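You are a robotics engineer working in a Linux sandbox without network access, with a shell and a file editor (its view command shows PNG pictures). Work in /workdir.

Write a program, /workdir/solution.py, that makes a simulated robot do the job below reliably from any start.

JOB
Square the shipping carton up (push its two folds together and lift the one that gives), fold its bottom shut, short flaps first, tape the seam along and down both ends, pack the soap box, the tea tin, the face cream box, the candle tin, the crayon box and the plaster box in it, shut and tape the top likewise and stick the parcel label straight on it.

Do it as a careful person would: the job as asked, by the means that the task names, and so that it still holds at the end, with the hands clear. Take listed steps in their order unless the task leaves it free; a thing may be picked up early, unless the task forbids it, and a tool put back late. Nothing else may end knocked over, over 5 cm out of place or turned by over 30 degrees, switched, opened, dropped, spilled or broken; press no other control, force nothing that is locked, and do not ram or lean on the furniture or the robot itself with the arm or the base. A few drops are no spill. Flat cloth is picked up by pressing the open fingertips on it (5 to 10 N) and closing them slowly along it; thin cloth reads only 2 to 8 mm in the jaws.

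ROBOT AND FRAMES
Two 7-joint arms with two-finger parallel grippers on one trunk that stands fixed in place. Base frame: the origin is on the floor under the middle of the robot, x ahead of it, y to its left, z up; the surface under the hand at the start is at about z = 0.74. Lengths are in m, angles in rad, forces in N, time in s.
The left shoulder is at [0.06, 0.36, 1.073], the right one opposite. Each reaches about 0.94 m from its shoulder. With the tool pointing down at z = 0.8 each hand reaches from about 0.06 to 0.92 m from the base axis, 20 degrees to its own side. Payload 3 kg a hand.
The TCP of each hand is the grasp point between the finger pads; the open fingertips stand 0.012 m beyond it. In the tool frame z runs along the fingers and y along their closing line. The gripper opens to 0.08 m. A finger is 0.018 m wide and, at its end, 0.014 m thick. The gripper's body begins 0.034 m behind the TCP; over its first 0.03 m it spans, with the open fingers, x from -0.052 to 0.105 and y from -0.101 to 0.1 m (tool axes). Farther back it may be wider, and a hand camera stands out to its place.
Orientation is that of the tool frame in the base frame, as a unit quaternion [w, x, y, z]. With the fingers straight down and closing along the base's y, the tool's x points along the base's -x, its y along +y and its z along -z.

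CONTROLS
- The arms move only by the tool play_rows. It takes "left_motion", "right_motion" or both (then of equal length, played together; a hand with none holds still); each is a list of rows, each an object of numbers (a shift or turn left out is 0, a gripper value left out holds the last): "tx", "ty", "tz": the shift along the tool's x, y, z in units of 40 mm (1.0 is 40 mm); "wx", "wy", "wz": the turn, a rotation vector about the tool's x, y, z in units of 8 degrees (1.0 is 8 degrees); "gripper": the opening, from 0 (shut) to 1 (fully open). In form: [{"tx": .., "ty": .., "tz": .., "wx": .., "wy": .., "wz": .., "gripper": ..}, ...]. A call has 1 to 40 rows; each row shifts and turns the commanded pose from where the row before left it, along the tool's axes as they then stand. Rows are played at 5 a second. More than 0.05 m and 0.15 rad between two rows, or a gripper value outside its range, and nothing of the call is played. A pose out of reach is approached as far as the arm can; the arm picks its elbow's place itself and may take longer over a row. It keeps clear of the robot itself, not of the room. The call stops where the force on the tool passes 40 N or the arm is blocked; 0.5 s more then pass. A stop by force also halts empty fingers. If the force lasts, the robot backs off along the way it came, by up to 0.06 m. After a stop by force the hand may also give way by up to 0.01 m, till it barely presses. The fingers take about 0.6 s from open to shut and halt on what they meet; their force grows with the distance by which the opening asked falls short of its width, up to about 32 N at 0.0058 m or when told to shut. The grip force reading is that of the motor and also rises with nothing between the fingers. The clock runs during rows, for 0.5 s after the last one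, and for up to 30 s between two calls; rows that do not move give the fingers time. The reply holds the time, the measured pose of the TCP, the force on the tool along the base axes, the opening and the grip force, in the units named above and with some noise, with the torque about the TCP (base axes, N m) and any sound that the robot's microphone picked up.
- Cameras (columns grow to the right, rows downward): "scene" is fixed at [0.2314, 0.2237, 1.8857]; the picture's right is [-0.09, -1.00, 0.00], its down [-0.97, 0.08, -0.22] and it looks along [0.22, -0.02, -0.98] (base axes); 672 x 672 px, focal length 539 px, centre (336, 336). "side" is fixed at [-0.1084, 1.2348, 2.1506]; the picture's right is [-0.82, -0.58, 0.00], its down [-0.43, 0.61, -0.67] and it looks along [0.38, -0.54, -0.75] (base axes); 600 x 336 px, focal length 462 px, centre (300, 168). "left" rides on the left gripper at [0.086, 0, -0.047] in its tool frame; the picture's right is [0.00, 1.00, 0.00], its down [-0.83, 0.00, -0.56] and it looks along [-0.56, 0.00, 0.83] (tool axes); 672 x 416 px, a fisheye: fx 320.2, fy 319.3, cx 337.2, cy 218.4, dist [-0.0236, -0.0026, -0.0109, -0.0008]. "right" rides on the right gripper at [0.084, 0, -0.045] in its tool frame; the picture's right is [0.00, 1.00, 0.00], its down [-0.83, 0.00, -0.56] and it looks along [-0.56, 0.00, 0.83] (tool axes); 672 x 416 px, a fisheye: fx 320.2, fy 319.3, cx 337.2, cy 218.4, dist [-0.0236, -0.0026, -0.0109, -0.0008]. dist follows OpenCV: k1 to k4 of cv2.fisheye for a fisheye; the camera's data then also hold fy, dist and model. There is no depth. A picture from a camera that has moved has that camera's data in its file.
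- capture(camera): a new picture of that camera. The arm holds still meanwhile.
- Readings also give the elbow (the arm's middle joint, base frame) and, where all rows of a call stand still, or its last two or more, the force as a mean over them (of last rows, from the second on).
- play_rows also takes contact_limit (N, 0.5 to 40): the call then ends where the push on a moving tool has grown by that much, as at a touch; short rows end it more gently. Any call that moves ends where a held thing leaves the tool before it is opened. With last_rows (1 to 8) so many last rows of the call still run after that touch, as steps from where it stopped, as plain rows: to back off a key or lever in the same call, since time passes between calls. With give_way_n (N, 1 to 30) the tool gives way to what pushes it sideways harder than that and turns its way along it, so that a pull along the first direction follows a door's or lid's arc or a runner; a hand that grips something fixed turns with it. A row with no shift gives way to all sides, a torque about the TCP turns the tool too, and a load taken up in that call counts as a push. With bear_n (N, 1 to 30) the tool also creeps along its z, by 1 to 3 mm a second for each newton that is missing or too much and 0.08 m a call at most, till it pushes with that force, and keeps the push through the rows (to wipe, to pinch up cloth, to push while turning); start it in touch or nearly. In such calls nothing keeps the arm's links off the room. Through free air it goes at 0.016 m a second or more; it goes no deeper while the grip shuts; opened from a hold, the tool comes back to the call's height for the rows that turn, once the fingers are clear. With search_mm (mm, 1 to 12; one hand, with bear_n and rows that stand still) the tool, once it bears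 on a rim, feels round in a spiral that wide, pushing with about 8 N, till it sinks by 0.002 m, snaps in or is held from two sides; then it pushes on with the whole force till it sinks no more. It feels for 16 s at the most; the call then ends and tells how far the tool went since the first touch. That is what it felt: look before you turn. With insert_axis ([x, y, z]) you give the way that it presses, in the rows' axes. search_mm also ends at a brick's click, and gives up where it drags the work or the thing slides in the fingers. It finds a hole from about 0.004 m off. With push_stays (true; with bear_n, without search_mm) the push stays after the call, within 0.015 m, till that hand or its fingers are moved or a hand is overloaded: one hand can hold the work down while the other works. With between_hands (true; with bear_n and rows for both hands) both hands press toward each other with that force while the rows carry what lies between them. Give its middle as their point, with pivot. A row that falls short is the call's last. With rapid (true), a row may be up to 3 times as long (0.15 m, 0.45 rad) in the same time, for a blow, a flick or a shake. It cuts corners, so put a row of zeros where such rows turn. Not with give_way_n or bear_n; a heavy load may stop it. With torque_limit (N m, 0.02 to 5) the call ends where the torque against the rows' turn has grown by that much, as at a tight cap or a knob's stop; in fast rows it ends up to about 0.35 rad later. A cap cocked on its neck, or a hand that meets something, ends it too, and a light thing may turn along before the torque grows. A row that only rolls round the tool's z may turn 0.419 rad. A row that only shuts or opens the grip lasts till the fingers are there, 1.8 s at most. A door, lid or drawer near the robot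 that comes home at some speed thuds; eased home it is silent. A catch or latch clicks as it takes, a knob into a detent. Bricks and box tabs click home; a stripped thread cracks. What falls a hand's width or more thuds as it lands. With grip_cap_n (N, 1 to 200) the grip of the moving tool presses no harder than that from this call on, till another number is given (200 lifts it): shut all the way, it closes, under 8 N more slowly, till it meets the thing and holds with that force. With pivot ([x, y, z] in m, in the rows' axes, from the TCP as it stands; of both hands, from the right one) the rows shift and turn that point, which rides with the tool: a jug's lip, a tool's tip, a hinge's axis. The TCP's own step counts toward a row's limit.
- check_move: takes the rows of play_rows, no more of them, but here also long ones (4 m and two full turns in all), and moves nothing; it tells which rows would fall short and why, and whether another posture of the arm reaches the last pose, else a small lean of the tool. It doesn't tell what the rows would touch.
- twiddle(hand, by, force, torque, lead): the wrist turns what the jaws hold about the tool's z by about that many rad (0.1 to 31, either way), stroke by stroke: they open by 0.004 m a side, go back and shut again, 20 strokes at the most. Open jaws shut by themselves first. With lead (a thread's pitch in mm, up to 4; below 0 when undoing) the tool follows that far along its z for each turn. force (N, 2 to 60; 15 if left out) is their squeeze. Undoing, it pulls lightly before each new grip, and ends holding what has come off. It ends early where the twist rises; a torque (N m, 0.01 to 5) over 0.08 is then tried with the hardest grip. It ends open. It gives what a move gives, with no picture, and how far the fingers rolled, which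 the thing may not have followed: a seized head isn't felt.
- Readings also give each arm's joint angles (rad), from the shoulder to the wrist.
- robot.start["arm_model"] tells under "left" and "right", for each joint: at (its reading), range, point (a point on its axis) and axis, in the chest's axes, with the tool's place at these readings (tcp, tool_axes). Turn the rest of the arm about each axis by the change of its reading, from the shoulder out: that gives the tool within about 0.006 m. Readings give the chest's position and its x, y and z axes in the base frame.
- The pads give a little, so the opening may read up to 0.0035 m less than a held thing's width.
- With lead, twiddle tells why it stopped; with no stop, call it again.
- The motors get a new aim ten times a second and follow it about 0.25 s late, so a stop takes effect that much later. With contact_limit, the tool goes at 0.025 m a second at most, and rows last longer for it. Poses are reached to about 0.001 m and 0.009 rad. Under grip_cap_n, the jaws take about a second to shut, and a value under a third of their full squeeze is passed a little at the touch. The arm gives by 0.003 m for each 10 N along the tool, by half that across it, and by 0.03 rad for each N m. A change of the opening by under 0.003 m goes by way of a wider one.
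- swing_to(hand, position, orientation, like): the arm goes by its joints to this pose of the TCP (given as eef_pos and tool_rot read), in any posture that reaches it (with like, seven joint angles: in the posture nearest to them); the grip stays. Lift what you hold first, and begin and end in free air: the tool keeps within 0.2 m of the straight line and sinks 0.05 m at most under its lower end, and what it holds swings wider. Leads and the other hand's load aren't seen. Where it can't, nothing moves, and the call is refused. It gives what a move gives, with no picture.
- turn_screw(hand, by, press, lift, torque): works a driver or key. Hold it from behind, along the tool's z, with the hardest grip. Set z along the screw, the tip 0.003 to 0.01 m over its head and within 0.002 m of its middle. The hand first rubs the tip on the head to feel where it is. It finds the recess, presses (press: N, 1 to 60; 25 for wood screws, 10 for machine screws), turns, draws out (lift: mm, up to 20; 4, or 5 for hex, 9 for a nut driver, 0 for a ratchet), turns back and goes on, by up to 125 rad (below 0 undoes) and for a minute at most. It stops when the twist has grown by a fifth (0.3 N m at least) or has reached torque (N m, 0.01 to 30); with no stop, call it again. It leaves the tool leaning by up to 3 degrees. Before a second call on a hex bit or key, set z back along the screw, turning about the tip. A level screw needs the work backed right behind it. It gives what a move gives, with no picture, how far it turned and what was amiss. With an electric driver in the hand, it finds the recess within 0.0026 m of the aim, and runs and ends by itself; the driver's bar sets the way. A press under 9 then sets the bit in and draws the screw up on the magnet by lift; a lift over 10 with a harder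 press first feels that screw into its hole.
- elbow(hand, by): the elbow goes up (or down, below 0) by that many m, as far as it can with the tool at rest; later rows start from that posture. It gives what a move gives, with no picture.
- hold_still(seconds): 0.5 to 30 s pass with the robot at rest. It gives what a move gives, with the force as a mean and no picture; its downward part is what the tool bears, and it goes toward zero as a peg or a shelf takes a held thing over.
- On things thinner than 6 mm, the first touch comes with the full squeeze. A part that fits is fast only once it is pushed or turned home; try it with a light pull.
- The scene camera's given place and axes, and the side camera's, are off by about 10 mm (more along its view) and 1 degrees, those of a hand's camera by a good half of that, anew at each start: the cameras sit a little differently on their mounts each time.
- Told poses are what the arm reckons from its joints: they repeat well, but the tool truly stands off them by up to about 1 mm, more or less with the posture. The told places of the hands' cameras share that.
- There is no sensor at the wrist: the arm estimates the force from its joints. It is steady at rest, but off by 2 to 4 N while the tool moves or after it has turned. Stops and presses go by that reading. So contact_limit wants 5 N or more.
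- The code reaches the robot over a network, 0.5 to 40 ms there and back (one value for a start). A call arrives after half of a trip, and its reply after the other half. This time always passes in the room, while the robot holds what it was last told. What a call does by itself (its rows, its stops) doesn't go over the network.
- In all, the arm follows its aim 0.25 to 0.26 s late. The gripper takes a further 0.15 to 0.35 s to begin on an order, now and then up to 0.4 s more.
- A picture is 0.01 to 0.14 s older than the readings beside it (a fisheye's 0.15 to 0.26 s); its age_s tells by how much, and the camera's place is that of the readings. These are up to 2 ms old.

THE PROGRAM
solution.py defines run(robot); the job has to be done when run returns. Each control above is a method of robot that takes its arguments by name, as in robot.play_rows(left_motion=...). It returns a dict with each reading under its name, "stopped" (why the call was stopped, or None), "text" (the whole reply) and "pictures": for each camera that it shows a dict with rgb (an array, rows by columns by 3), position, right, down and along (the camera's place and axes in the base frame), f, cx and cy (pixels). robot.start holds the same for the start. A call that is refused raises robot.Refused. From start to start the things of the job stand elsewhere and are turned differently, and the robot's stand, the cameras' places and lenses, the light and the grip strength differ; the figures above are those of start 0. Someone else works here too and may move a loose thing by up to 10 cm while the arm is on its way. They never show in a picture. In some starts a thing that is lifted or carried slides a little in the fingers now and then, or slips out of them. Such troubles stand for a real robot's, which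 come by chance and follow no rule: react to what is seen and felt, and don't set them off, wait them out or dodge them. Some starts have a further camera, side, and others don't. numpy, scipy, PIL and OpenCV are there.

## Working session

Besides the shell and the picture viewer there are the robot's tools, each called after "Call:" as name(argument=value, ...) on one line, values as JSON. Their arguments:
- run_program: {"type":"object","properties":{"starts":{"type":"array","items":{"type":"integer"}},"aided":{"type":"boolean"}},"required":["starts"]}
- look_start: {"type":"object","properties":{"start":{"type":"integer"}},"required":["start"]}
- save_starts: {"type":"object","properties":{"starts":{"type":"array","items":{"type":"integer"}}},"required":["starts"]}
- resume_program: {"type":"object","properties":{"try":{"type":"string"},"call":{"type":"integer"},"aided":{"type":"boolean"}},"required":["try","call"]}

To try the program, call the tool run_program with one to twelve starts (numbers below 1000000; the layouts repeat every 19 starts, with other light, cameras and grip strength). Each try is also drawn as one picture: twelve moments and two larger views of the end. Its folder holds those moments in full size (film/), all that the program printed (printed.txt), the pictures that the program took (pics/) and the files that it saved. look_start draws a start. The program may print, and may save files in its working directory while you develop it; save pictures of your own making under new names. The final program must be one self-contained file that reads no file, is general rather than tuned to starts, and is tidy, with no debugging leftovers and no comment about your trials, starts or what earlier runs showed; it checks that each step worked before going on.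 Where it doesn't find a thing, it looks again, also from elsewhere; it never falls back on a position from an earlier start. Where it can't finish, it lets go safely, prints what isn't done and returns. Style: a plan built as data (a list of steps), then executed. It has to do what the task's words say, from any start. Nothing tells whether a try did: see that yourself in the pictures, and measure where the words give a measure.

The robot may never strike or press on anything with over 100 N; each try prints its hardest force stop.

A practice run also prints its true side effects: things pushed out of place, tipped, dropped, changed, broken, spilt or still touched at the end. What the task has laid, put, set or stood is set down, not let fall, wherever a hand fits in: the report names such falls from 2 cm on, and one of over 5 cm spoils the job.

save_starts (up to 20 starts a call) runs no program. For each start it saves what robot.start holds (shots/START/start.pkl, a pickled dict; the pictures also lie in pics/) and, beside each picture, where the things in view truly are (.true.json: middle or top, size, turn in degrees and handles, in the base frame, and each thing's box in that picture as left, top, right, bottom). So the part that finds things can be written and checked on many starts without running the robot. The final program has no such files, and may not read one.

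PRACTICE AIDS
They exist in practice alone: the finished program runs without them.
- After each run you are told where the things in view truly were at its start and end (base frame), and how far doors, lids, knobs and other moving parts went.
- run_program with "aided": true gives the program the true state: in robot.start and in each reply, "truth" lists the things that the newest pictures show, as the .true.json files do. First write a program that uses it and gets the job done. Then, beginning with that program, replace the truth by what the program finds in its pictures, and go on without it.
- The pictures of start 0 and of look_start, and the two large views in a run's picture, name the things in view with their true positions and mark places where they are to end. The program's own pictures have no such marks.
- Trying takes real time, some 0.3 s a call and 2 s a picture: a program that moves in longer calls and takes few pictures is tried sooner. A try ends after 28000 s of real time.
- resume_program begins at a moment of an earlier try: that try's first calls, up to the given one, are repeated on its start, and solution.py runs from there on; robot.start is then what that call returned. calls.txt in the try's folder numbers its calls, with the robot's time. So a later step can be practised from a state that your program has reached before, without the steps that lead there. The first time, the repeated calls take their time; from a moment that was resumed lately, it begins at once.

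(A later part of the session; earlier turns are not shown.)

```bash
cd /workdir && sed -n 1,420p src/h_job.py
```

```text
# ---------------------------------------------------------------------------- the job

# Where the left and right hand look over the table from: x, y, z, yaw, pitch, roll.
ROUND = (((0.42, 0.45, 1.12, 0, 0, 0), (0.42, -0.12, 1.12, 0, 0, 0)),
         ((0.50, 0.50, 1.08, 0, 40, 0), (0.52, 0.05, 1.08, 0, 32, 0)),
         ((0.50, 0.62, 1.08, -20, 15, -30), (0.50, -0.10, 1.10, -45, 10, -25)),
         ((0.50, 0.32, 1.10, 45, 10, 25), (0.52, -0.28, 1.06, 0, 40, 0)),
         ((0.52, 0.20, 1.10, -30, 25, 0), (0.45, -0.20, 1.10, 30, 15, 15)))
SQUEEZE = 0.0085
WAIST = shift(z=-0.04) @ turn(Z, -90)  # midway between hands on the carton's long walls


def hands_at(*poses):
    return np.concatenate([placed(tool, hand_balls()) for tool in poses])


def border_balls(corners):
    return np.pad(outline(corners, 0.025)[:, 0], ((0, 0), (0, 1)))


class Job:
    """The steps of the job, and what is known of the things."""

    def __init__(self, robot):
        self.rig = Rig(robot)
        self.eyes = Eyes(self.rig)
        self.table = self.tray = self.leaflet = self.gun = self.label = self.flat = self.carton = None
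        self.gun_home = self.carton_home = self.pinch = None
        self.gun_slip = pose()  # how far the gun has slid along its handle, in the tool's frame
        self.items = {}  # those that are still to be packed, by name
        self.tried, self.jumbled = set(), False
        self.otherwise = []  # other ways in which the carton may stand
        self.put_down = {}  # for each hand that holds something, how to put that down
        self.strips, self.flaws = Counter(), []

    # ------------------------------------------------------------------------ looking

    def look_round(self, aside):
        views = []
        for stations in ROUND:
            self.rig.reach(*(pose(vec(x, y, z) + aside) @ turn(X, roll) @ turn(Z, yaw) @ turn(Y, pitch) @ DOWN
                             for x, y, z, yaw, pitch, roll in stations))
            views += self.eyes.take()
        return views

    def survey(self):
        """Looks over the table, and again from elsewhere while something is missing."""
        views = []
        for aside in ((0, 0, 0), (0.03, 0.07, -0.03), (-0.04, -0.04, 0.05)):
            views += self.look_round(aside)
            missing = self.take_stock(self.eyes.calibrate(views))
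            if not missing:
                return
        raise Trouble("not found: " + ", ".join(missing))

    def take_stock(self, views):
        """Finds everything in these views; returns the names of what is not there."""
        top = TopView(views, TABLE + 0.005)
        self.table, self.leaflet = find_table(top), find_leaflet(top)
        area = table_area(self.table)
        self.flat, self.gun, self.label = (find(views, **area) for find in (find_flat, find_gun, find_label))
        self.items = {item.name: find_item([item], views, **area) for item in ITEMS}
        things = {"leaflet": self.leaflet, "carton": self.flat, "tape gun": self.gun, "label": self.label, **self.items}
        missing = [name for name, place in things.items() if place is None]
        if not missing:
            self.tray = find_tray(views, [item.place for item in self.items.values()])
            self.rig.room = {**furniture(self.table), "tray": tray_boxes(self.tray), "gun": gun_boxes(self.gun),
                             "leaflet": leaflet_boxes(self.leaflet), "feeder": feeder_boxes(self.label),
                             "items": [item.box() for item in self.items.values()]}
        return missing

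    def locate(self, name, find, near, *hands):
        """Finds a thing from where these hands are or, failing that, from elsewhere."""
        found = find(self.eyes.snap(*hands))
        for bearing, slope in ((45, 60), (75, 50), (30, 40)):
            if found is None:
                for hand in hands:
                    self.rig.reach(**{hand: look_pose(near[:3, 3], -own_side(hand) * bearing, slope, 0.42)})
                found = find(self.eyes.snap(*hands))
        if found is None:
            raise Trouble(f"the {name} is not to be seen")
        return found

    def vantage(self, hand, target, bearings, slopes, distances):
        """A pose to look at the target from that suits the arm; earlier choices are preferred."""
        ways = [[look_pose(target, *choice)] for choice in itertools.product(bearings, slopes, distances)]
        gaps = [clearance(hands_at(*way), self.rig.boxes()) for way in ways]
        return self.rig.easiest(hand, ways, [10 * max(0.02 - gap, 0) + k / 500 for k, gap in enumerate(gaps)])

    def expect(self, carton, *otherwise):
        self.carton, self.otherwise, self.rig.room["carton"] = carton, otherwise, carton.boxes()

    def watch(self, hand, distance=0.36):
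        middle = apply(self.carton.frame, (0, 0, -0.03))
        bearing = np.interp(middle[0], (0.40, 0.52), (-88, -60)) if hand == "left" else 60
        return look_pose(middle, bearing, 45, distance)

    def locate_carton(self, *hands):
        guesses = [self.carton, *self.otherwise]
        self.expect(self.locate("carton", lambda views: find_carton(views, *guesses), self.carton.frame, *hands))
        return self.carton

    def see_carton(self):
        self.rig.reach(*map(self.watch, HANDS))
        return self.locate_carton(*HANDS)

    def see_flaps_again(self):
        """Looks at the carton, whose flaps may have sprung back."""
        sprung = self.carton._replace(upper=np.minimum(self.carton.upper, (70, 70, 50, 50)), taped=False)
        self.expect(self.carton, sprung, *self.otherwise[-4:])
        return self.see_carton()

    # ------------------------------------------------------------------------ after a trouble

    def lift_clear(self, *hands):
        rig = self.rig
        rig.retreat(**{hand: lifted(rig.aim[hand], np.clip(TABLE + 0.33 - rig.aim[hand][2, 3], 0, 0.2))
                       for hand in hands}, speed=0.08)

    def let_go(self, *hands):
        """Puts down what these hands hold, opens them and lifts them clear."""
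        rig = self.rig
        for hand in hands:
            if hand in self.put_down:
                self.put_down[hand]()
                self.release(hand, rig.opening(hand) + 0.014)
            elif rig.opening(hand) < 0.06:
                rig.jaws(hand, rig.opening(hand) + 0.01)
        self.lift_clear(*hands)

    def release(self, hand, opening):
        self.rig.jaws(hand, opening)
        self.rig.load[hand] = NO_BALLS
        del self.put_down[hand]

    def recover(self, keeps):
        """Frees the hands, but for one that keeps its hold, and sees to it that the carton is in its place."""
        self.let_go(*(hand for hand in HANDS if hand != keeps))
        if self.carton and not keeps:
            self.see_flaps_again()
            if self.astray():
                self.bring()

    def astray(self, distance=0.03, angle=7):
        if self.carton_home is None:
            return False
        return np.greater(apart(self.carton.frame, self.carton_home), (distance, angle)).any()

    # ------------------------------------------------------------------------ choosing places

    def free_spot(self, balls, near, yaws, inset, extra=lambda spot: 0):
        """A frame on the table, close to the given one, at which the balls are clear of everything."""
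        edge, others = self.table[0, 3], self.rig.boxes(but=("table", "carton", "shelf", "stand"))
        places = np.array(list(itertools.product(max(edge + inset, 0.45) + np.arange(0, 0.13, 0.01),
                                                 near[1, 3] + np.arange(-0.2, 0.201, 0.01), [TABLE], [0])))
        spots = []
        for yaw in yaws:
            gaps = clearance(placed(turn(Z, yaw), balls) + places[:, None], others)
            costs = (norm(places[:, :2] - near[:2, 3], axis=1) + abs(wrap(yaw - yaw_of(near))) / 400
                     + 15 * np.maximum(0.008 - gaps, 0) + 2 * np.maximum(0.025 - gaps, 0))
            spots += [(costs[k], level(*places[k, :3], yaw)) for k in np.argsort(costs)[:5]]
        return min(spots, key=lambda spot: spot[0] + extra(spot[1]))[1]

    def work_spot(self):
        """Where the right arm can run the tape gun over the carton from end to end."""
        left, right = (self.rig.arms[hand].shoulder[:2] for hand in HANDS)
        others = self.rig.boxes(but=("table", "carton", "stand"))
        walls = border_balls(oblong(-0.125, -0.09, 0.125, 0.09, 0.015))
        far_end = lifted(np.concatenate([TAPE_APPROACH, TAPE_CLIMB]), UPRIGHT_RIM - TABLE)
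        hand = np.concatenate([hands_at(*far_end), [(*apply(tool, (0, 0, -0.21)), 0.075) for tool in far_end]])

        def cost(spot):
            return (abs(norm(spot[:2, 3] - right) - 0.625) + abs(spot[1, 3] - 0.05) / 3
                    + np.interp(norm(spot[:2, 3] - left), (0.33, 0.38, 0.42, 0.6, 0.8), (0.8, 0.04, 0, 0, 0.2))
                    + 2 * max(self.table[0, 3] + 0.115 - spot[0, 3], 0)
                    + 10 * max(0.01 - clearance(placed(spot, hand), self.rig.room["leaflet"]), 0)
                    + 10 * max(0.045 - clearance(placed(spot, walls), others), 0))

        return min((level(*right, TABLE, bearing) @ shift(distance) @ turn(Z, yaw) for bearing in range(28, 62)
                    for distance, yaw in ((0.595, -44), (0.61, -44), (0.625, -45), (0.64, -46))), key=cost)

    # ------------------------------------------------------------------------ setting the carton up

    def see_flat(self):
        middle = self.flat @ shift(WIDTH / 2)
        self.flat = self.locate("flat carton", lambda views: find_flat(views, **around(middle, 0.36)), middle, *HANDS)
        return self.flat

    def lay_out(self):
        """Slides the flat carton to where both hands have room at its folds."""
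        rig = self.rig
        if self.carton and self.carton.skew < 75:
            return
        self.carton, rig.room["carton"] = None, []
        border = border_balls(oblong(-0.122, -0.138, 0.292, 0.138, 0.01))
        needed = np.concatenate([border, hands_at(stop_pose(-0.01), raise_pose(2, 0, -0.01))])
        middle = shift(WIDTH / 2)

        def scraping(spot):
            way = [placed(between(self.flat @ middle, spot, share) @ inv(middle), border) for share in sweep(0, 1, 0.1)]
            gaps = clearance(np.array(way), rig.boxes(but=("table", "carton", "stand")))
            overhang = self.table[0, 3] - apply(spot, (-0.205, -0.07, 0))[0]
            return 15 * max(min(gaps[0], 0.012) - gaps.min(), overhang, 0) + (yaw_of(spot) + 90) ** 2 / 4000

        spot = self.free_spot(placed(inv(middle), needed), self.flat @ middle, range(-110, -64, 5), 0.12, scraping)

        def hands(*stations):
            return {hand: [lifted(drag_pose(hand, between(self.flat @ middle, spot, share) @ inv(middle)), z)
                           for share, z in stations] for hand in HANDS}

        rig.reach(**hands((0, 0.2)), jaws=dict.fromkeys(HANDS, 0.004))
        self.see_flat()
        slide = [(share, -0.004) for share in sweep(0, 1, 1 / (1 + apart(self.flat, spot)[1] // 10))]
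        rig.reach(**hands((0, 0.012), *slide))
        rig.go(**hands(slide[0]), speed=0.025)
        rig.go(**hands(*slide), speed=0.05)
        rig.rise(*HANDS)
        self.flat = spot @ inv(middle)
        rig.reach(self.flat @ shift(0.03, 0, 0.22) @ stop_pose(0),
                  self.flat @ shift(-0.02, -0.05, 0.22) @ raise_pose(2, 0), jaws={"left": 0.03, "right": OPEN})
        if apart(self.see_flat() @ middle, spot)[0] > 0.02:
            raise Trouble("the flat carton has not followed the hands")

    def square(self):
        """Pushes the folds together, lifts the right one, and bends the creases past square."""
        rig, flat, angle = self.rig, self.flat, 12

        def arc(start, end):
            return [flat @ raise_pose(a) for a in sweep(start, end, 5)]

        if self.carton is None:
            left, right = flat @ stop_pose(-0.01), flat @ raise_pose(2, 0.0005, -0.01)
        elif abs(self.carton.skew) > 12:
            angle = 90 - self.carton.skew
            flat = self.carton.frame @ inv(Carton.lying(shift(drift(angle)), angle).frame)
            flat[2, 3] = TABLE
            left, right = flat @ stop_pose(-0.01), flat @ raise_pose(angle, press=-0.012)
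        else:
            return
        rig.room["carton"] = []
        rig.reach([lifted(left, 0.17 if self.carton else 0.03), left], [lifted(right, 0.03), right, *arc(angle, 135)],
                  jaws={"left": 0.03, "right": OPEN})
        rig.go(lifted(left, 0.012), lifted(right, 0.006), speed=0.08)
        for lift in (0.0005, 0.0012, 0.0019):  # higher, if the fingertips catch on the table
            if rig.go(lifted(np.array([left, flat @ stop_pose(0.008)]), lift),
                      [right, right if self.carton else flat @ raise_pose(2, 0.0005)], speed=0.01, contact_limit=JOLT):
                break
        if self.carton is None:
            rig.go(right=[flat @ raise_pose(a, 0.0005) for a in (5, 8, 12, 16, 20, 25, 30, 35, 40)], speed=0.04)
            rig.wait(1)
            rig.go(right=[flat @ raise_pose(*at) for at in ((30, 0.001, -0.002), (20, 0.003, -0.008),
                                                            (12, 0.007, -0.012))], speed=0.08)
        self.expect(Carton.lying(flat @ shift(0.045), 88), *(Carton.lying(flat, a) for a in (68, 48, 28, 4)))
        rig.go(right=arc(angle, 90), speed=0.08)
        rig.retreat(left=[flat @ shift(-x, 0, z) @ stop_pose(0) for x, z in ((0.02, 0.02), (0.05, 0.1))])
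        rig.reach(left=flat @ shift(-0.07, 0.07, 0.21) @ stop_pose(0))
        rig.go(right=arc(95, 135), speed=0.08)
        rig.wait(4)
        rig.go(right=arc(130, 85) + [flat @ shift(0.02, 0, 0.05) @ raise_pose(85, 0)], speed=0.12)
        if abs(self.see_carton().skew) > 12:
            raise Trouble("the carton is not square")

    def tumble(self, start, end, half, first, last, rename=lambda carton: carton):
        """Both hands squeeze the carton, lift it, and roll it by swinging from the first angle to the last.

        start and end are level frames midway between the hands, with x toward the right hand.
        """
        rig, before = self.rig, self.carton
        after = rename(before._replace(frame=end @ turn(X, last - first) @ inv(start) @ before.frame))
        high = [lifted(frame, 0.005 if first == last else TABLE + 0.21 - frame[2, 3]) for frame in (start, end)]
        carry = [(between(*high, share), -SQUEEZE, first + (last - first) * share) for share in sweep(0, 1, 1 / 12)]

        def hands(*stations):
            return {hand: [frame @ squeeze_pose(side, half + gap, angle) for frame, gap, angle in stations]
                    for hand, side in zip(HANDS, (-1, 1))}

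        def squeeze():
            return (rig.force("right") - rig.force("left")) @ start[:3, 0] / 2

        def set_down(frame, angle, *by_way_of):
            rig.go(**hands(*by_way_of, (lifted(frame, 0.02), -SQUEEZE, angle)), speed=0.2)
            rig.go(**hands((frame, -SQUEEZE, angle), (frame, 0.006, angle)), speed=0.04)
            rig.go(**hands((lifted(frame, 0.01), 0.025, angle), (lifted(frame, 0.07), 0.06, angle)))

        def carry_on():
            done = np.argmin([norm(rig.aim["left"] - tool) for tool in hands(*carry)["left"]])
            set_down(*((end, last, *carry[done:]) if done else (start, first)))

        rig.reach(**hands((lifted(start, 0.04), 0.04, first), (start, 0, first), *carry, (end, 0.02, last)),
                  jaws=dict.fromkeys(HANDS, 0.03))
        rig.go(**hands((start, 0.012, first)), speed=0.15)
        idle = squeeze()
        rig.go(**hands((start, -SQUEEZE, first)), speed=0.03)
        if squeeze() - idle < 6:
            raise Trouble("the carton is not between the hands")
        self.expect(after, before)
        self.put_down["left"] = carry_on
        set_down(end, last, *carry)
        del self.put_down["left"]
        if apart(self.see_carton().frame, after.frame)[1] > 45:
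            raise Trouble("the carton has not turned over")

    def tumbling_spot(self, half, *grips):
        """Room to turn the carton, and for the hands at these heights and angles."""
        hands = [shift(z=z) @ squeeze_pose(side, half + 0.02, angle) for z, angle in grips for side in (-1, 1)]
        return self.free_spot(np.concatenate([hands_at(*hands), beads((0, 0, 0.01), (0, 0, 0.27), 0.15)]),
                              level(*self.work_spot()[:3, 3], -90), range(-105, -69, 5), 0.11)

    def upturn(self):
        """Stands the carton on its top flaps."""
        frame, half, height = self.carton.frame, LENGTH / 2 + CARD, LONG.length + HEIGHT / 2 + 0.001
        if frame[2, 2] < 0.5:
            # Named the other way round, it will be turned clockwise, so that its dragging flaps keep it square.
            self.tumble(level(*apply(frame, (0, 0, -HEIGHT / 2)), yaw_of(frame)),
                        lifted(self.tumbling_spot(half, (height, -60)), height), half, 30, -60,
                        lambda carton: carton._replace(frame=carton.frame @ turn(Z, 180)))

    def draw_carton(self, goal):
        """Draws the carton over the table by its right flap."""
        rig, frame, angle = self.rig, self.carton.frame, self.carton.upper[2]
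        pinch = pose(flap_point(LONG, -1, angle, 0.07)) @ turn(X, -angle * (angle < -15))
        shares = sweep(0, 1, 8 / max(apart(frame, goal)[1], 8))
        path = rig.easiest("right", [[between(frame, goal, share) @ pinch @ axes(-Z, way * X) for share in shares]
                                     for way in (-1, 1)])
        rig.reach(right=[path[0] @ shift(z=-0.04), *path], jaws={"right": 0.04})
        rig.go(right=path[0], speed=0.12)
        rig.jaws("right", 0)
        self.expect(self.carton._replace(frame=goal), self.carton)
        rig.go(right=[lifted(tool, 0.004) for tool in path], speed=0.1)
        rig.jaws("right", 0.04)
        rig.go(right=rig.aim["right"] @ shift(z=-0.06))

    def bring(self):
        """Takes the carton to the work spot: by a flap or, once the flaps are folded, between both hands."""
        goal = self.carton_home = lifted(self.work_spot(), self.carton.frame[2, 3] - TABLE)
        for _ in range(4):
            if not self.astray(0.012, 3):
                return
            if self.carton.upper[2] > 30:
                self.tumble(self.carton.frame @ WAIST, goal @ WAIST, WIDTH / 2 + CARD, -15, -15)
            else:
                self.draw_carton(goal)
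                self.see_carton()
        if self.astray():
            raise Trouble("the carton does not follow to the work spot")

    def turn_upright(self):
        """Two quarter turns, end over end."""
        half, on_end, upright = WIDTH / 2 + CARD, LENGTH / 2 + CARD + 0.001, 0.075
        self.carton_home = None
        spot = self.tumbling_spot(half, (on_end + 0.015, -62), (upright, 28))
        if self.carton.taped and self.carton.frame[2, 2] > 0.5:
            self.tumble(self.carton.frame @ WAIST, lifted(spot, on_end), half, -60, 30)
        if self.carton.taped:
            frame = self.carton.frame
            self.tumble(level(*apply(frame, (0.015, 0, -upright)), yaw_of(frame @ turn(Z, -90))),
                        lifted(spot, upright + CARD), half, -62, 28,
                        lambda carton: Carton(carton.frame @ shift(z=-HEIGHT) @ turn(Y, 180), 0, lower=(90,) * 4))

    # ------------------------------------------------------------------------ flaps

    def bend(self, flaps, angle, sway=0.0):
        """Creases a pair of flaps to this angle, from which they spring about half way back.

        Swaying to and fro on the table lets a carton that is out of square give way to them.
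        """
        rig, carton, inward, paths = self.rig, self.carton, angle >= 0, {}
        far_hand = "right" if flaps is SHORT and apply(carton.frame, 0.2 * X)[1] < 0.03 else "left"
        upper = list(carton.upper)
        for hand in HANDS:
            side = 1 if hand == far_hand else -1
            k = flaps.first + (side > 0)
            arc = [carton.frame @ bend_pose(hand, flaps, side, a, inward)
                   for a in np.linspace(upper[k], angle, 31 if sway else abs(angle) // 12 + 4)]
            beside = pose(carton.frame[:3, :3] @ flaps.out * side * (0.016 if inward else -0.012)) @ arc[0]
            back = [arc[round(share * (len(arc) - 1))] for share in (0.85, 0.7, 0.5)]
            arc = [pose(carton.frame[:3, 1] * sway * sin(60 * n) * (n > 6)) @ tool for n, tool in enumerate(arc)]
            paths[hand] = [lifted(beside, 0.045), beside, *arc], [*back, lifted(back[-1], 0.08)]
            upper[k] = (upper[k] + angle) / 2
        rig.reach(**{hand: there for hand, (there, _) in paths.items()}, jaws=dict.fromkeys(HANDS, OPEN))
        rig.go(**{hand: there[1:] for hand, (there, _) in paths.items()}, speed=0.12)
        rig.wait(1)
        rig.go(**{hand: back for hand, (_, back) in paths.items()}, speed=0.15)
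        self.expect(carton._replace(upper=upper))
        return self.see_carton().upper[flaps.first:flaps.first + 2]

    def spread(self, flaps):
        if max(self.bend(flaps, -92)) > -30:
            raise Trouble("a flap is still in the way")

    def gather(self, flaps, angle):
        if min(self.bend(flaps, angle)) < angle - 40:
            raise Trouble("a flap still stands out")

    def fold_short(self, angle):
        if min(self.bend(SHORT, angle, 0.011 if abs(self.carton.skew) > 1.5 else 0)) < 45:
            raise Trouble("a short flap is still open")

    def fold_long(self):
        """Pins the short flaps and folds the long ones over them; the left hand stays on these."""
        rig, frame = self.rig, self.carton.frame
        right, left = self.carton.upper[2:]
        push = [frame @ push_pose(angle) for angle in sweep(right, max(right, 45), 8)]
        ready = push[0] @ shift(z=-0.018)
        flatten = [frame @ push_pose(angle) for angle in (52, 60, 70, 80, 94) if angle > right]
        work = [ready @ shift(z=-0.03), *push, flatten[0]]
        if max(right, left) < 35:
            over, near, pin, *away = (frame @ shift(0, y, z) @ pin_pose()
                                      for y, z in ((-0.01, 0.11), (-0.01, 0.03), (0, 0), (0.01, 0.03), (0.03, 0.12)))
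            rig.reach([over, pin], work, jaws={"left": OPEN, "right": 0})
            rig.go([near, pin], ready, speed=0.1)
            rig.go(right=push, speed=0.08)
            rig.retreat(left=away)
        else:
            rig.reach(right=work, jaws={"right": 0})
            rig.go(right=push, speed=0.04)
        rig.go(right=flatten, speed=0.08)
        self.expect(self.carton._replace(upper=(90, 90, 90, left)))
```

```bash
cd /workdir && sed -n 420,830p src/h_job.py
```

```text
        self.expect(self.carton._replace(upper=(90, 90, 90, left)))
        hold = [frame @ hold_pose(angle) for angle in sweep(min(left, 70), 90, 10)]
        beside = hold[0] @ shift(0, 0.015)
        rig.reach(left=[lifted(beside, 0.05), *hold], jaws={"left": 0.06})
        rig.go(left=[beside, *hold[:-1]], speed=0.1)
        rig.bear("left", hold[-1], 16)
        rig.go(right=frame @ shift(0.01, -0.05, 0.07) @ push_pose(92))
        self.expect(self.carton._replace(upper=(90,) * 4))

    def see_seam(self):
        frame = self.carton.frame
        self.rig.reach(right=look_pose(apply(frame, (0.03, 0, -0.02)), yaw_of(frame) + 85, 42, 0.36))
        if min(self.locate_carton("right").upper) < 90:
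            raise Trouble("a long flap is still open")
        if self.astray():
            raise Trouble("the carton has slid out of the tape gun's reach")

    # ------------------------------------------------------------------------ taping

    def slide_gun(self, goal):
        """Slides the gun on the table with the fingertips, so that the hand's body stays high."""
        rig = self.rig
        start, end = (lifted(gun @ GUN_GRIP, 0.035) for gun in (self.gun, goal))
        rig.reach(right=[lifted(start, 0.035), start, end], jaws={"right": 0.045})
        rig.go(right=start, speed=0.08)
        rig.jaws("right", 0)
        rig.go(right=end, speed=0.05)
        rig.jaws("right", 0.045)
        self.gun, rig.room["gun"] = goal, gun_boxes(goal)

    def take_gun(self):
        rig = self.rig
        rig.reach(right=self.gun @ shift(0.03, 0, 0.17) @ GUN_GRIP, jaws={"right": 0.045})
        self.gun = self.locate("tape gun", lambda views: find_gun(views, **table_area(self.table)), self.gun, "right")
        if self.gun_home is None:
            self.gun_home = self.gun
        rig.room["gun"] = gun_boxes(self.gun)
        others = rig.boxes(but=("table", "gun"))

        def cramped(gun):
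            gap = clearance(placed(gun @ GUN_GRIP, hand_balls(0.045)), others)
            return 10 * max(0.008 - gap, 0) + apart(gun, self.gun)[0]

        free = min((self.gun @ shift(-back) for back in sweep(0, 0.04, 0.01)), key=cramped)
        if apart(free, self.gun)[0] > 0.005:
            self.slide_gun(free)
        grip = self.gun @ GUN_GRIP
        rig.reach(right=[lifted(grip, 0.05), grip])
        rig.go(right=grip, contact_limit=10)
        if apart(rig.tool("right"), grip)[0] > 0.005:
            raise Trouble("the hand does not get round the tape gun")
        if rig.jaws("right", 0) > 0.026:
            rig.rise("right", by=0.002, jaws={"right": 0.04})
            rig.jaws("right", 0)
        if not 0.017 < rig.opening("right") < 0.026:
            raise Trouble("the tape gun is not in the hand")
        rig.room["gun"], rig.load["right"] = [], GUN_SAGGING
        self.put_down["right"], self.gun_slip = self.lower_gun, pose()
        rig.rise("right", by=0.11)

    def lower_gun(self):
        """Lays the gun where it was taken from, by feel, since it may have slid in the fingers."""
        rig, grip = self.rig, self.gun @ GUN_GRIP @ self.gun_slip
        if rig.opening("right") > 0.01:
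            rig.load["right"] = GUN_SAGGING
            rig.reach(right=[lifted(grip, 0.11), grip])
            rig.go(right=lifted(grip, 0.001), contact_limit=16)
        rig.room["gun"] = gun_boxes(self.gun)

    def start_tape(self):
        """Straightens the gun in the fingers, presses the tape's end on the far wall and rolls up over the edge."""
        rig, frame = self.rig, self.carton.frame
        rig.reach(right=frame @ TAPE_TRACK)
        rig.go(right=frame @ GUN_STRAIGHTEN[1:3], spin=20)
        rig.go(right=frame @ GUN_STRAIGHTEN[3], speed=0.03)
        rig.go(right=[*frame @ GUN_STRAIGHTEN[4:], *frame @ TAPE_APPROACH], speed=0.18)
        rig.heard.clear()
        handle = rig.opening("right")
        rig.go(right=frame @ TAPE_CLIMB, speed=0.04, spin=25)
        for _ in range(5):
            # A gun that has slid out of the fingers a little is still caught behind the edge.
            if apart(rig.tool("right"), rig.aim["right"])[1] > 0.9 or rig.opening("right") > handle + 0.0007:
                rig.rise("right", by=0.005, speed=0.02)
        if "rip" not in rig.heard:
            rig.rise("right", by=0.04)
            raise Trouble("the tape has not stuck to the carton")

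    def run_tape(self):
        """Runs the gun along the seam and down the near end, and cuts the tape there.

        The tape ties the gun to the carton, so a stop on the way does not end the run.
        """
        rig, frame = self.rig, self.carton.frame
        brace, rig.load["right"] = frame @ brace_pose(), GUN_STRAIGHT

        def roll(track, **options):
            with suppress(Trouble):
                rig.go(right=frame @ track @ self.gun_slip, **options)

        with suppress(Trouble):
            rig.bear("right", lifted(rig.aim["right"], -0.004), 8)
            self.gun_slip = shift(rig.tool("right")[2, 3] - (frame @ TAPE_TOUCH)[2, 3])
        roll(TAPE_FAR_HALF, speed=0.07)
        with suppress(Trouble):
            rig.rise("left", by=0.03, speed=0.1)
            rig.reach(left=[lifted(brace, 0.03), brace], jaws={"left": OPEN})
            rig.bear("left", brace, 20)
        roll(TAPE_NEAR_HALF, speed=0.15)
        rig.heard.clear()
        roll(TAPE_DESCENT, speed=0.04, spin=18)
        for cut in (TAPE_CUT, *TAPE_CUT_HARDER):
            roll(cut, speed=0.06, spin=18)
            if "snap" in rig.heard:
                break
        roll(TAPE_LEAVE, speed=0.15)
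        with suppress(Trouble):
            rig.go(left=frame @ shift(0, 0.06, 0.08) @ brace_pose())
        self.expect(self.carton._replace(taped=True))

    def return_gun(self):
        rig = self.rig
        if "right" in self.put_down:
            self.lower_gun()
            self.release("right", 0.045)
        rig.rise("right", by=0.07)
        if apart(self.gun, self.gun_home)[0] > 0.015:
            self.slide_gun(self.gun_home)
            rig.rise("right", by=0.04)
        self.gun_home = None

    def check_tape(self, part):
        """Looks at the seam and both its ends.  A gap is given a second strip."""
        rig, frame = self.rig, self.see_flaps_again().frame
        if not self.carton.taped:
            raise Trouble("the flaps have come open")
        near, far = apply(frame, [(x, 0, -0.01) for x in (-0.1, 0.12)])
        beyond = self.vantage("left", far, yaw_of(frame) + vec(-150, -135, -120), (50, 58), (0.2, 0.24))
        rig.reach(beyond, look_pose(near, yaw_of(frame) + 45, 45, 0.26))
        gaps = untaped(self.eyes.snap(), self.carton)
        self.strips[part] += 1
        if gaps and self.strips[part] < 2:
            raise Trouble("no tape is seen on the " + " and ".join(gaps))
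        self.flaws += [f"tape the {part}'s {gap}" for gap in gaps]

    # ------------------------------------------------------------------------ packing

    def grips(self, item):
        """The ways to take an item so that it will stand level in the carton."""
        height, off = (item.size[2] - 0.008, -0.008) if item.side > 0 else (max(item.size[2] - 0.009, 0.015), 0.008)
        facing = pose(rotation=item_pose(item, 0, 0)[:3, :3])
        away = np.cross(unit((item.place[:3, 3] - self.rig.arms["left"].shoulder) * (1, 1, 0)), Z)
        for lean, angle in itertools.product((0, 6, 12), item.turns()):
            grip = item.place @ turn(Z, 90 + angle) @ shift(0, off * (item.size[0] > 0.04), height) @ facing
            yield lean, pose(grip[:3, 3], turn(away, lean)[:3, :3] @ grip[:3, :3])

    def best_grip(self, item):
        """The grip on the item that suits the arm and keeps clear of its neighbours, with a pose above it."""
        rig, self.items[item.name] = self.rig, item
        rig.room["items"] = [each.box() for each in self.items.values() if each is not item]
        others, hand = rig.boxes(but=("tray", "table")), hand_balls(item.size[1] + 0.014)
        leans, grips = zip(*self.grips(item))
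        swept = np.array([[placed(lifted(grip, z), hand) for z in sweep(0, 0.09, 0.02)] for grip in grips])
        costs = [lean / 150 + 20 * max(0.002 - gaps.min(), 0) for lean, gaps in zip(leans, clearance(swept, others))]
        return rig.easiest("left", [[lifted(grip, 0.09), grip] for grip in grips], costs)

    def see_item(self, item):
        """Looks for an item from over the place where it was."""
        self.rig.reach(self.best_grip(self.items[item.name]), self.watch("right", 0.46),
                       jaws={"left": item.size[1] + 0.014})
        return find_item([item], self.eyes.snap("left"), **table_area(self.table)) or self.seek_item(item)

    def seek_item(self, item):
        """Looks all over the table for an item that may have fallen, and then from close by."""
        rig, area = self.rig, table_area(self.table)
        views = self.eyes.corrected(self.look_round(vec(0, 0.05, 0.06)))
        found = find_item(item.restings(), views, **area)
        if found is None:
            raise Trouble(f"the {item.name} is not to be seen")
        for bearings in ((0, 20, -20, 50), (-70, -50, -90, -120)):
            rig.reach(left=self.vantage("left", found.place[:3, 3], bearings, (65, 78), (0.26, 0.32)))
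            views += self.eyes.snap("left")
        return find_item(item.restings(), views[-2:], **around(found.place, 0.12)) or found

    def pick(self, item):
        """Lifts the item; returns how high over its foot it is held."""
        rig, place, (length, width, height) = self.rig, item.place, item.size
        over, grip = self.best_grip(item)

        def lower(jaws=None):
            rig.reach(left=[lifted(grip, 0.045), grip], jaws=jaws)
            rig.go(left=grip, contact_limit=8)

        lower({"left": width + 0.014})
        found, quality = fit_item(item, self.eyes.snap("left"), place, 0.02)
        if apart(rig.tool("left"), grip)[0] > 0.004 or apart(found.place, place)[0] > 0.007 or quality < 0.25:
            raise Trouble(f"the {item.name} is not between the fingers")
        if abs(rig.jaws("left", 0) - width) > 0.008:
            raise Trouble(f"the {item.name} is not in the hand")
        spare = np.maximum(vec(length, 0, height) / 2 - 0.024, 0)
        rig.load["left"] = placed(inv(grip) @ lifted(place, height / 2), np.array(beads(-spare, spare, 0.03)))
        self.put_down["left"] = lambda: rig.opening("left") > 0.01 and lower()
        rig.go(left=over)
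        return grip[2, 3] - place[2, 3]

    def inside(self, item, *stations):
        return [self.carton.frame @ item_pose(item, *station) for station in stations]

    def stow(self, item):
        """Takes the item and stands it in the carton, by feel; all the way by feel, once anything has fallen in."""
        rig, held = self.rig, self.pick(item)
        over = (0, max(0.19, held + 0.15))
        rig.reach(left=self.inside(item, over, (0.026, 0.04, 12), (-0.019, 0.04, -5)))
        self.locate_carton("right")
        if rig.opening("left") < 0.01:
            raise Trouble(f"the {item.name} has slipped out")
        down = self.inside(item, over, (0, held + 0.085), (0, held + 0.04), (0.026, held + 0.026, 12),
                           (0.026, held - 0.005, 12))
        briskly = 2 if self.jumbled else 4
        rig.go(left=down[:briskly], speed=0.15)
        rig.go(left=down[briskly:], contact_limit=8)
        on_floor = rig.opening("left") > 0.01 and rig.tool("left")[2, 3] < FLOOR + held + 0.012
        self.release("left", item.size[1] + 0.012)
        self.jumbled |= not on_floor
        if on_floor and item.row:
            self.push_home(item)
        else:
            rig.rise("left", by=0.025)
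        rig.go(left=self.inside(item, (0, 0.19)))

    def push_home(self, item):
        """Pushes the item on to its end of the carton, by opening the fingers behind it."""
        rig, height = self.rig, item.size[2]
        high, low = height + 0.024, min(height, max(height - 0.026, 0.03))
        rig.go(left=self.inside(item, (0.02, high, 10)), speed=0.1)
        rig.go(left=self.inside(item, (-0.019, high, -5)), speed=0.05, jaws={"left": 0})
        if rig.go(left=self.inside(item, (-0.019, low, -5), (0.008, low)), contact_limit=12):
            rig.jaws("left", OPEN)
        else:
            self.jumbled = True
        rig.go(left=self.inside(item, (0, high)), jaws={"left": 0.06})

    def lies_inside(self, item):
        self.rig.reach(self.inside(item, (0, 0.19)), self.watch("right", 0.46))
        return share_inside(item, self.eyes.snap("left"), self.carton) > 0.2

    def pack(self, item):
        again = item.name in self.tried
        self.tried.add(item.name)
        if again and self.lies_inside(item):
            self.jumbled = True
        else:
            item = self.seek_item(item) if again else self.see_item(item)
            self.rig.reach(right=self.watch("right", 0.46))
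            self.stow(item)
            if not self.lies_inside(item):
                raise Trouble(f"the {item.name} is not seen in the carton")
        del self.items[item.name]

    # ------------------------------------------------------------------------ labelling

    def label_place(self):
        return self.carton.frame @ LABEL_PLACE

    def see_label(self, *hands, raised=0.0):
        place = self.label_place()
        return self.locate("label", lambda views: find_label(views, place[2, 3], raised, **around(place, 0.14)),
                           place, *hands)

    def take_label(self):
        """Peels the label off the feeder by the end that stands out."""
        rig, self.carton_home = self.rig, None
        if "right" in self.put_down:
            if rig.opening("right") > 0.0001:
                return
            self.release("right", LABEL_JAWS)
        rig.reach(self.watch("left"), look_pose(self.label[:3, 3], -45, 64, 0.22), jaws={"right": LABEL_JAWS})
        self.label = self.locate("label", lambda views: find_label(views, **around(self.label, 0.2)),
                                 self.label, "right")
        rig.room["feeder"], self.pinch = feeder_boxes(self.label), LABEL_PINCH
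        over, before, under, grip, *peeled = self.label @ LABEL_SCOOP
        rig.reach(right=[over, before, under, grip])
        rig.go(right=before)
        rig.go(right=[under, under, under, grip], speed=0.05)
        rig.jaws("right", 0)
        rig.load["right"] = np.array(beads((0, 0, 0.03), (0, 0, 0.09), 0.04))
        self.put_down["right"] = lambda: self.lower_label(self.label)
        rig.go(right=peeled, speed=0.06)

    def lower_label(self, place):
        """Lowers the label till all of it lies on the place but the end that is held."""
        over, low = (lifted(place @ self.pinch, z) for z in (0.13, LABEL_RAISED))
        self.rig.reach(right=[over, low])
        self.rig.go(right=low, speed=0.08)

    def offer_label(self):
        """Tries the label on the carton, to see how it lies in the fingers."""
        place = self.label_place()
        self.lower_label(place)
        self.rig.reach(left=look_pose(place[:3, 3], yaw_of(place) - 105, 58, 0.27))
        label = self.see_label("left", raised=LABEL_RAISED)
        if np.greater(apart(label, place), (0.015, 2.5)).any():
            self.pinch = inv(label) @ place @ self.pinch
            raise Trouble("the label lies askew")

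    def lay_label(self):
        """The left hand pins the label's far end on the carton before the right one lets go."""
        rig, place = self.rig, self.label_place()
        if "right" in self.put_down:
            pin = place @ fingertip((0.042, 0, 0), turn(Y, 25) @ axes(-Z, X), x=FINGER_WIDTH / 2)
            rig.reach(left=[lifted(pin, 0.06), pin], jaws={"left": 0.02})
            rig.bear("left", pin, 6)
            self.release("right", 0.006)
        rig.retreat(right=[place @ shift(*by) @ self.pinch for by in ((-0.03, 0, 0.03), (-0.06, -0.06, 0.08))],
                    speed=0.06)

    def press_label(self):
        """Smooths the label from its middle outward, by opening the fingers on it."""
        rig = self.rig
        rig.reach(right=self.watch("right", 0.42))
        for y in (0, -0.025, 0.025):
            spot = self.label_place() @ fingertip((0, y, 0), axes(-Z, Y))
            rig.rise("left", by=0.02, jaws={"left": 0})
            rig.reach(left=[lifted(spot, 0.015), spot])
            rig.bear("left", spot, 8)
            rig.jaws("left", OPEN)
        rig.rise("left")

    def check_label(self):
        label = inv(self.see_carton().frame) @ self.see_label(*HANDS)
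        if abs(wrap(yaw_of(label), 180)) > 6 or abs(label[1, 3]) > (WIDTH - LABEL_WIDTH) / 2 + 2 * CARD:
            self.flaws.append("get the label straight on the top")


# ---------------------------------------------------------------------------- the plan

# After a trouble the work goes on from so many steps back; the hand named in keeps holds on meanwhile.
Step = namedtuple("Step", "title action arguments back keeps", defaults=[(), 0, None])
TRIES = 4


def shutting(part, depth):
    return [Step(f"fold the {part}'s short flaps", Job.fold_short, (depth,)),
            Step(f"fold the {part}'s long flaps", Job.fold_long),
            Step(f"see that the {part} is shut", Job.see_seam, back=1),
            Step("take the tape gun", Job.take_gun, back=1, keeps="left"),
            Step(f"start the tape on the {part}'s far end", Job.start_tape, back=2, keeps="left"),
            Step(f"tape the {part}'s seam and near end", Job.run_tape),
            Step("put the tape gun back", Job.return_gun, keeps="right"),
            Step(f"check the {part}'s tape", Job.check_tape, (part,), back=6)]


PLAN = [
    Step("find the things", Job.survey),
    Step("make room round the flat carton", Job.lay_out),
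    Step("square the carton up", Job.square, back=1),
    Step("turn its bottom up", Job.upturn),
    Step("bring it into the tape gun's reach", Job.bring),
    *shutting("bottom", 128),
    Step("turn the carton upright", Job.turn_upright),
    Step("bring it into the tape gun's reach", Job.bring),
    Step("spread the top's short flaps", Job.spread, (SHORT,)),
    Step("spread the top's long flaps", Job.spread, (LONG,)),
    *(Step(f"pack the {item.name}", Job.pack, (item,)) for item in ITEMS),
    Step("set the top's short flaps upright", Job.gather, (SHORT, 30)),
    Step("set the top's long flaps upright", Job.gather, (LONG, 0)),
    *shutting("top", 120),
    Step("take the label", Job.take_label, keeps="right"),
    Step("hold it straight over the carton", Job.offer_label, back=1, keeps="right"),
    Step("lay it on the carton", Job.lay_label, keeps="right"),
    Step("press the label down", Job.press_label),
    Step("check the label", Job.check_label),
]


def execute(job, plan, at=0):
    """Works through the plan; returns the steps that are left undone."""
    troubles, failed = Counter(), None
    while at < len(plan):
        step = plan[at]
        try:
            if failed:
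                job.recover(failed.keeps)
                failed = None
            step.action(job, *step.arguments)
            at += 1
        except (Trouble, job.rig.robot.Refused) as trouble:
            print(f"Trouble in the step '{step.title}': {trouble}")
            troubles[at] += 1
            if troubles[at] == TRIES:
                break
            if not failed:
                failed, at = step, at - step.back
    return plan[at:]


def run(robot):
    job = Job(robot)
    undone = [step.title for step in execute(job, PLAN)]
    if undone:
        for hand in HANDS:
            with suppress(Trouble, robot.Refused):
                job.let_go(hand)
    undone = job.flaws + undone
    print("Not done: " + "; ".join(undone) if undone else "The parcel is packed, taped and labelled.")
```

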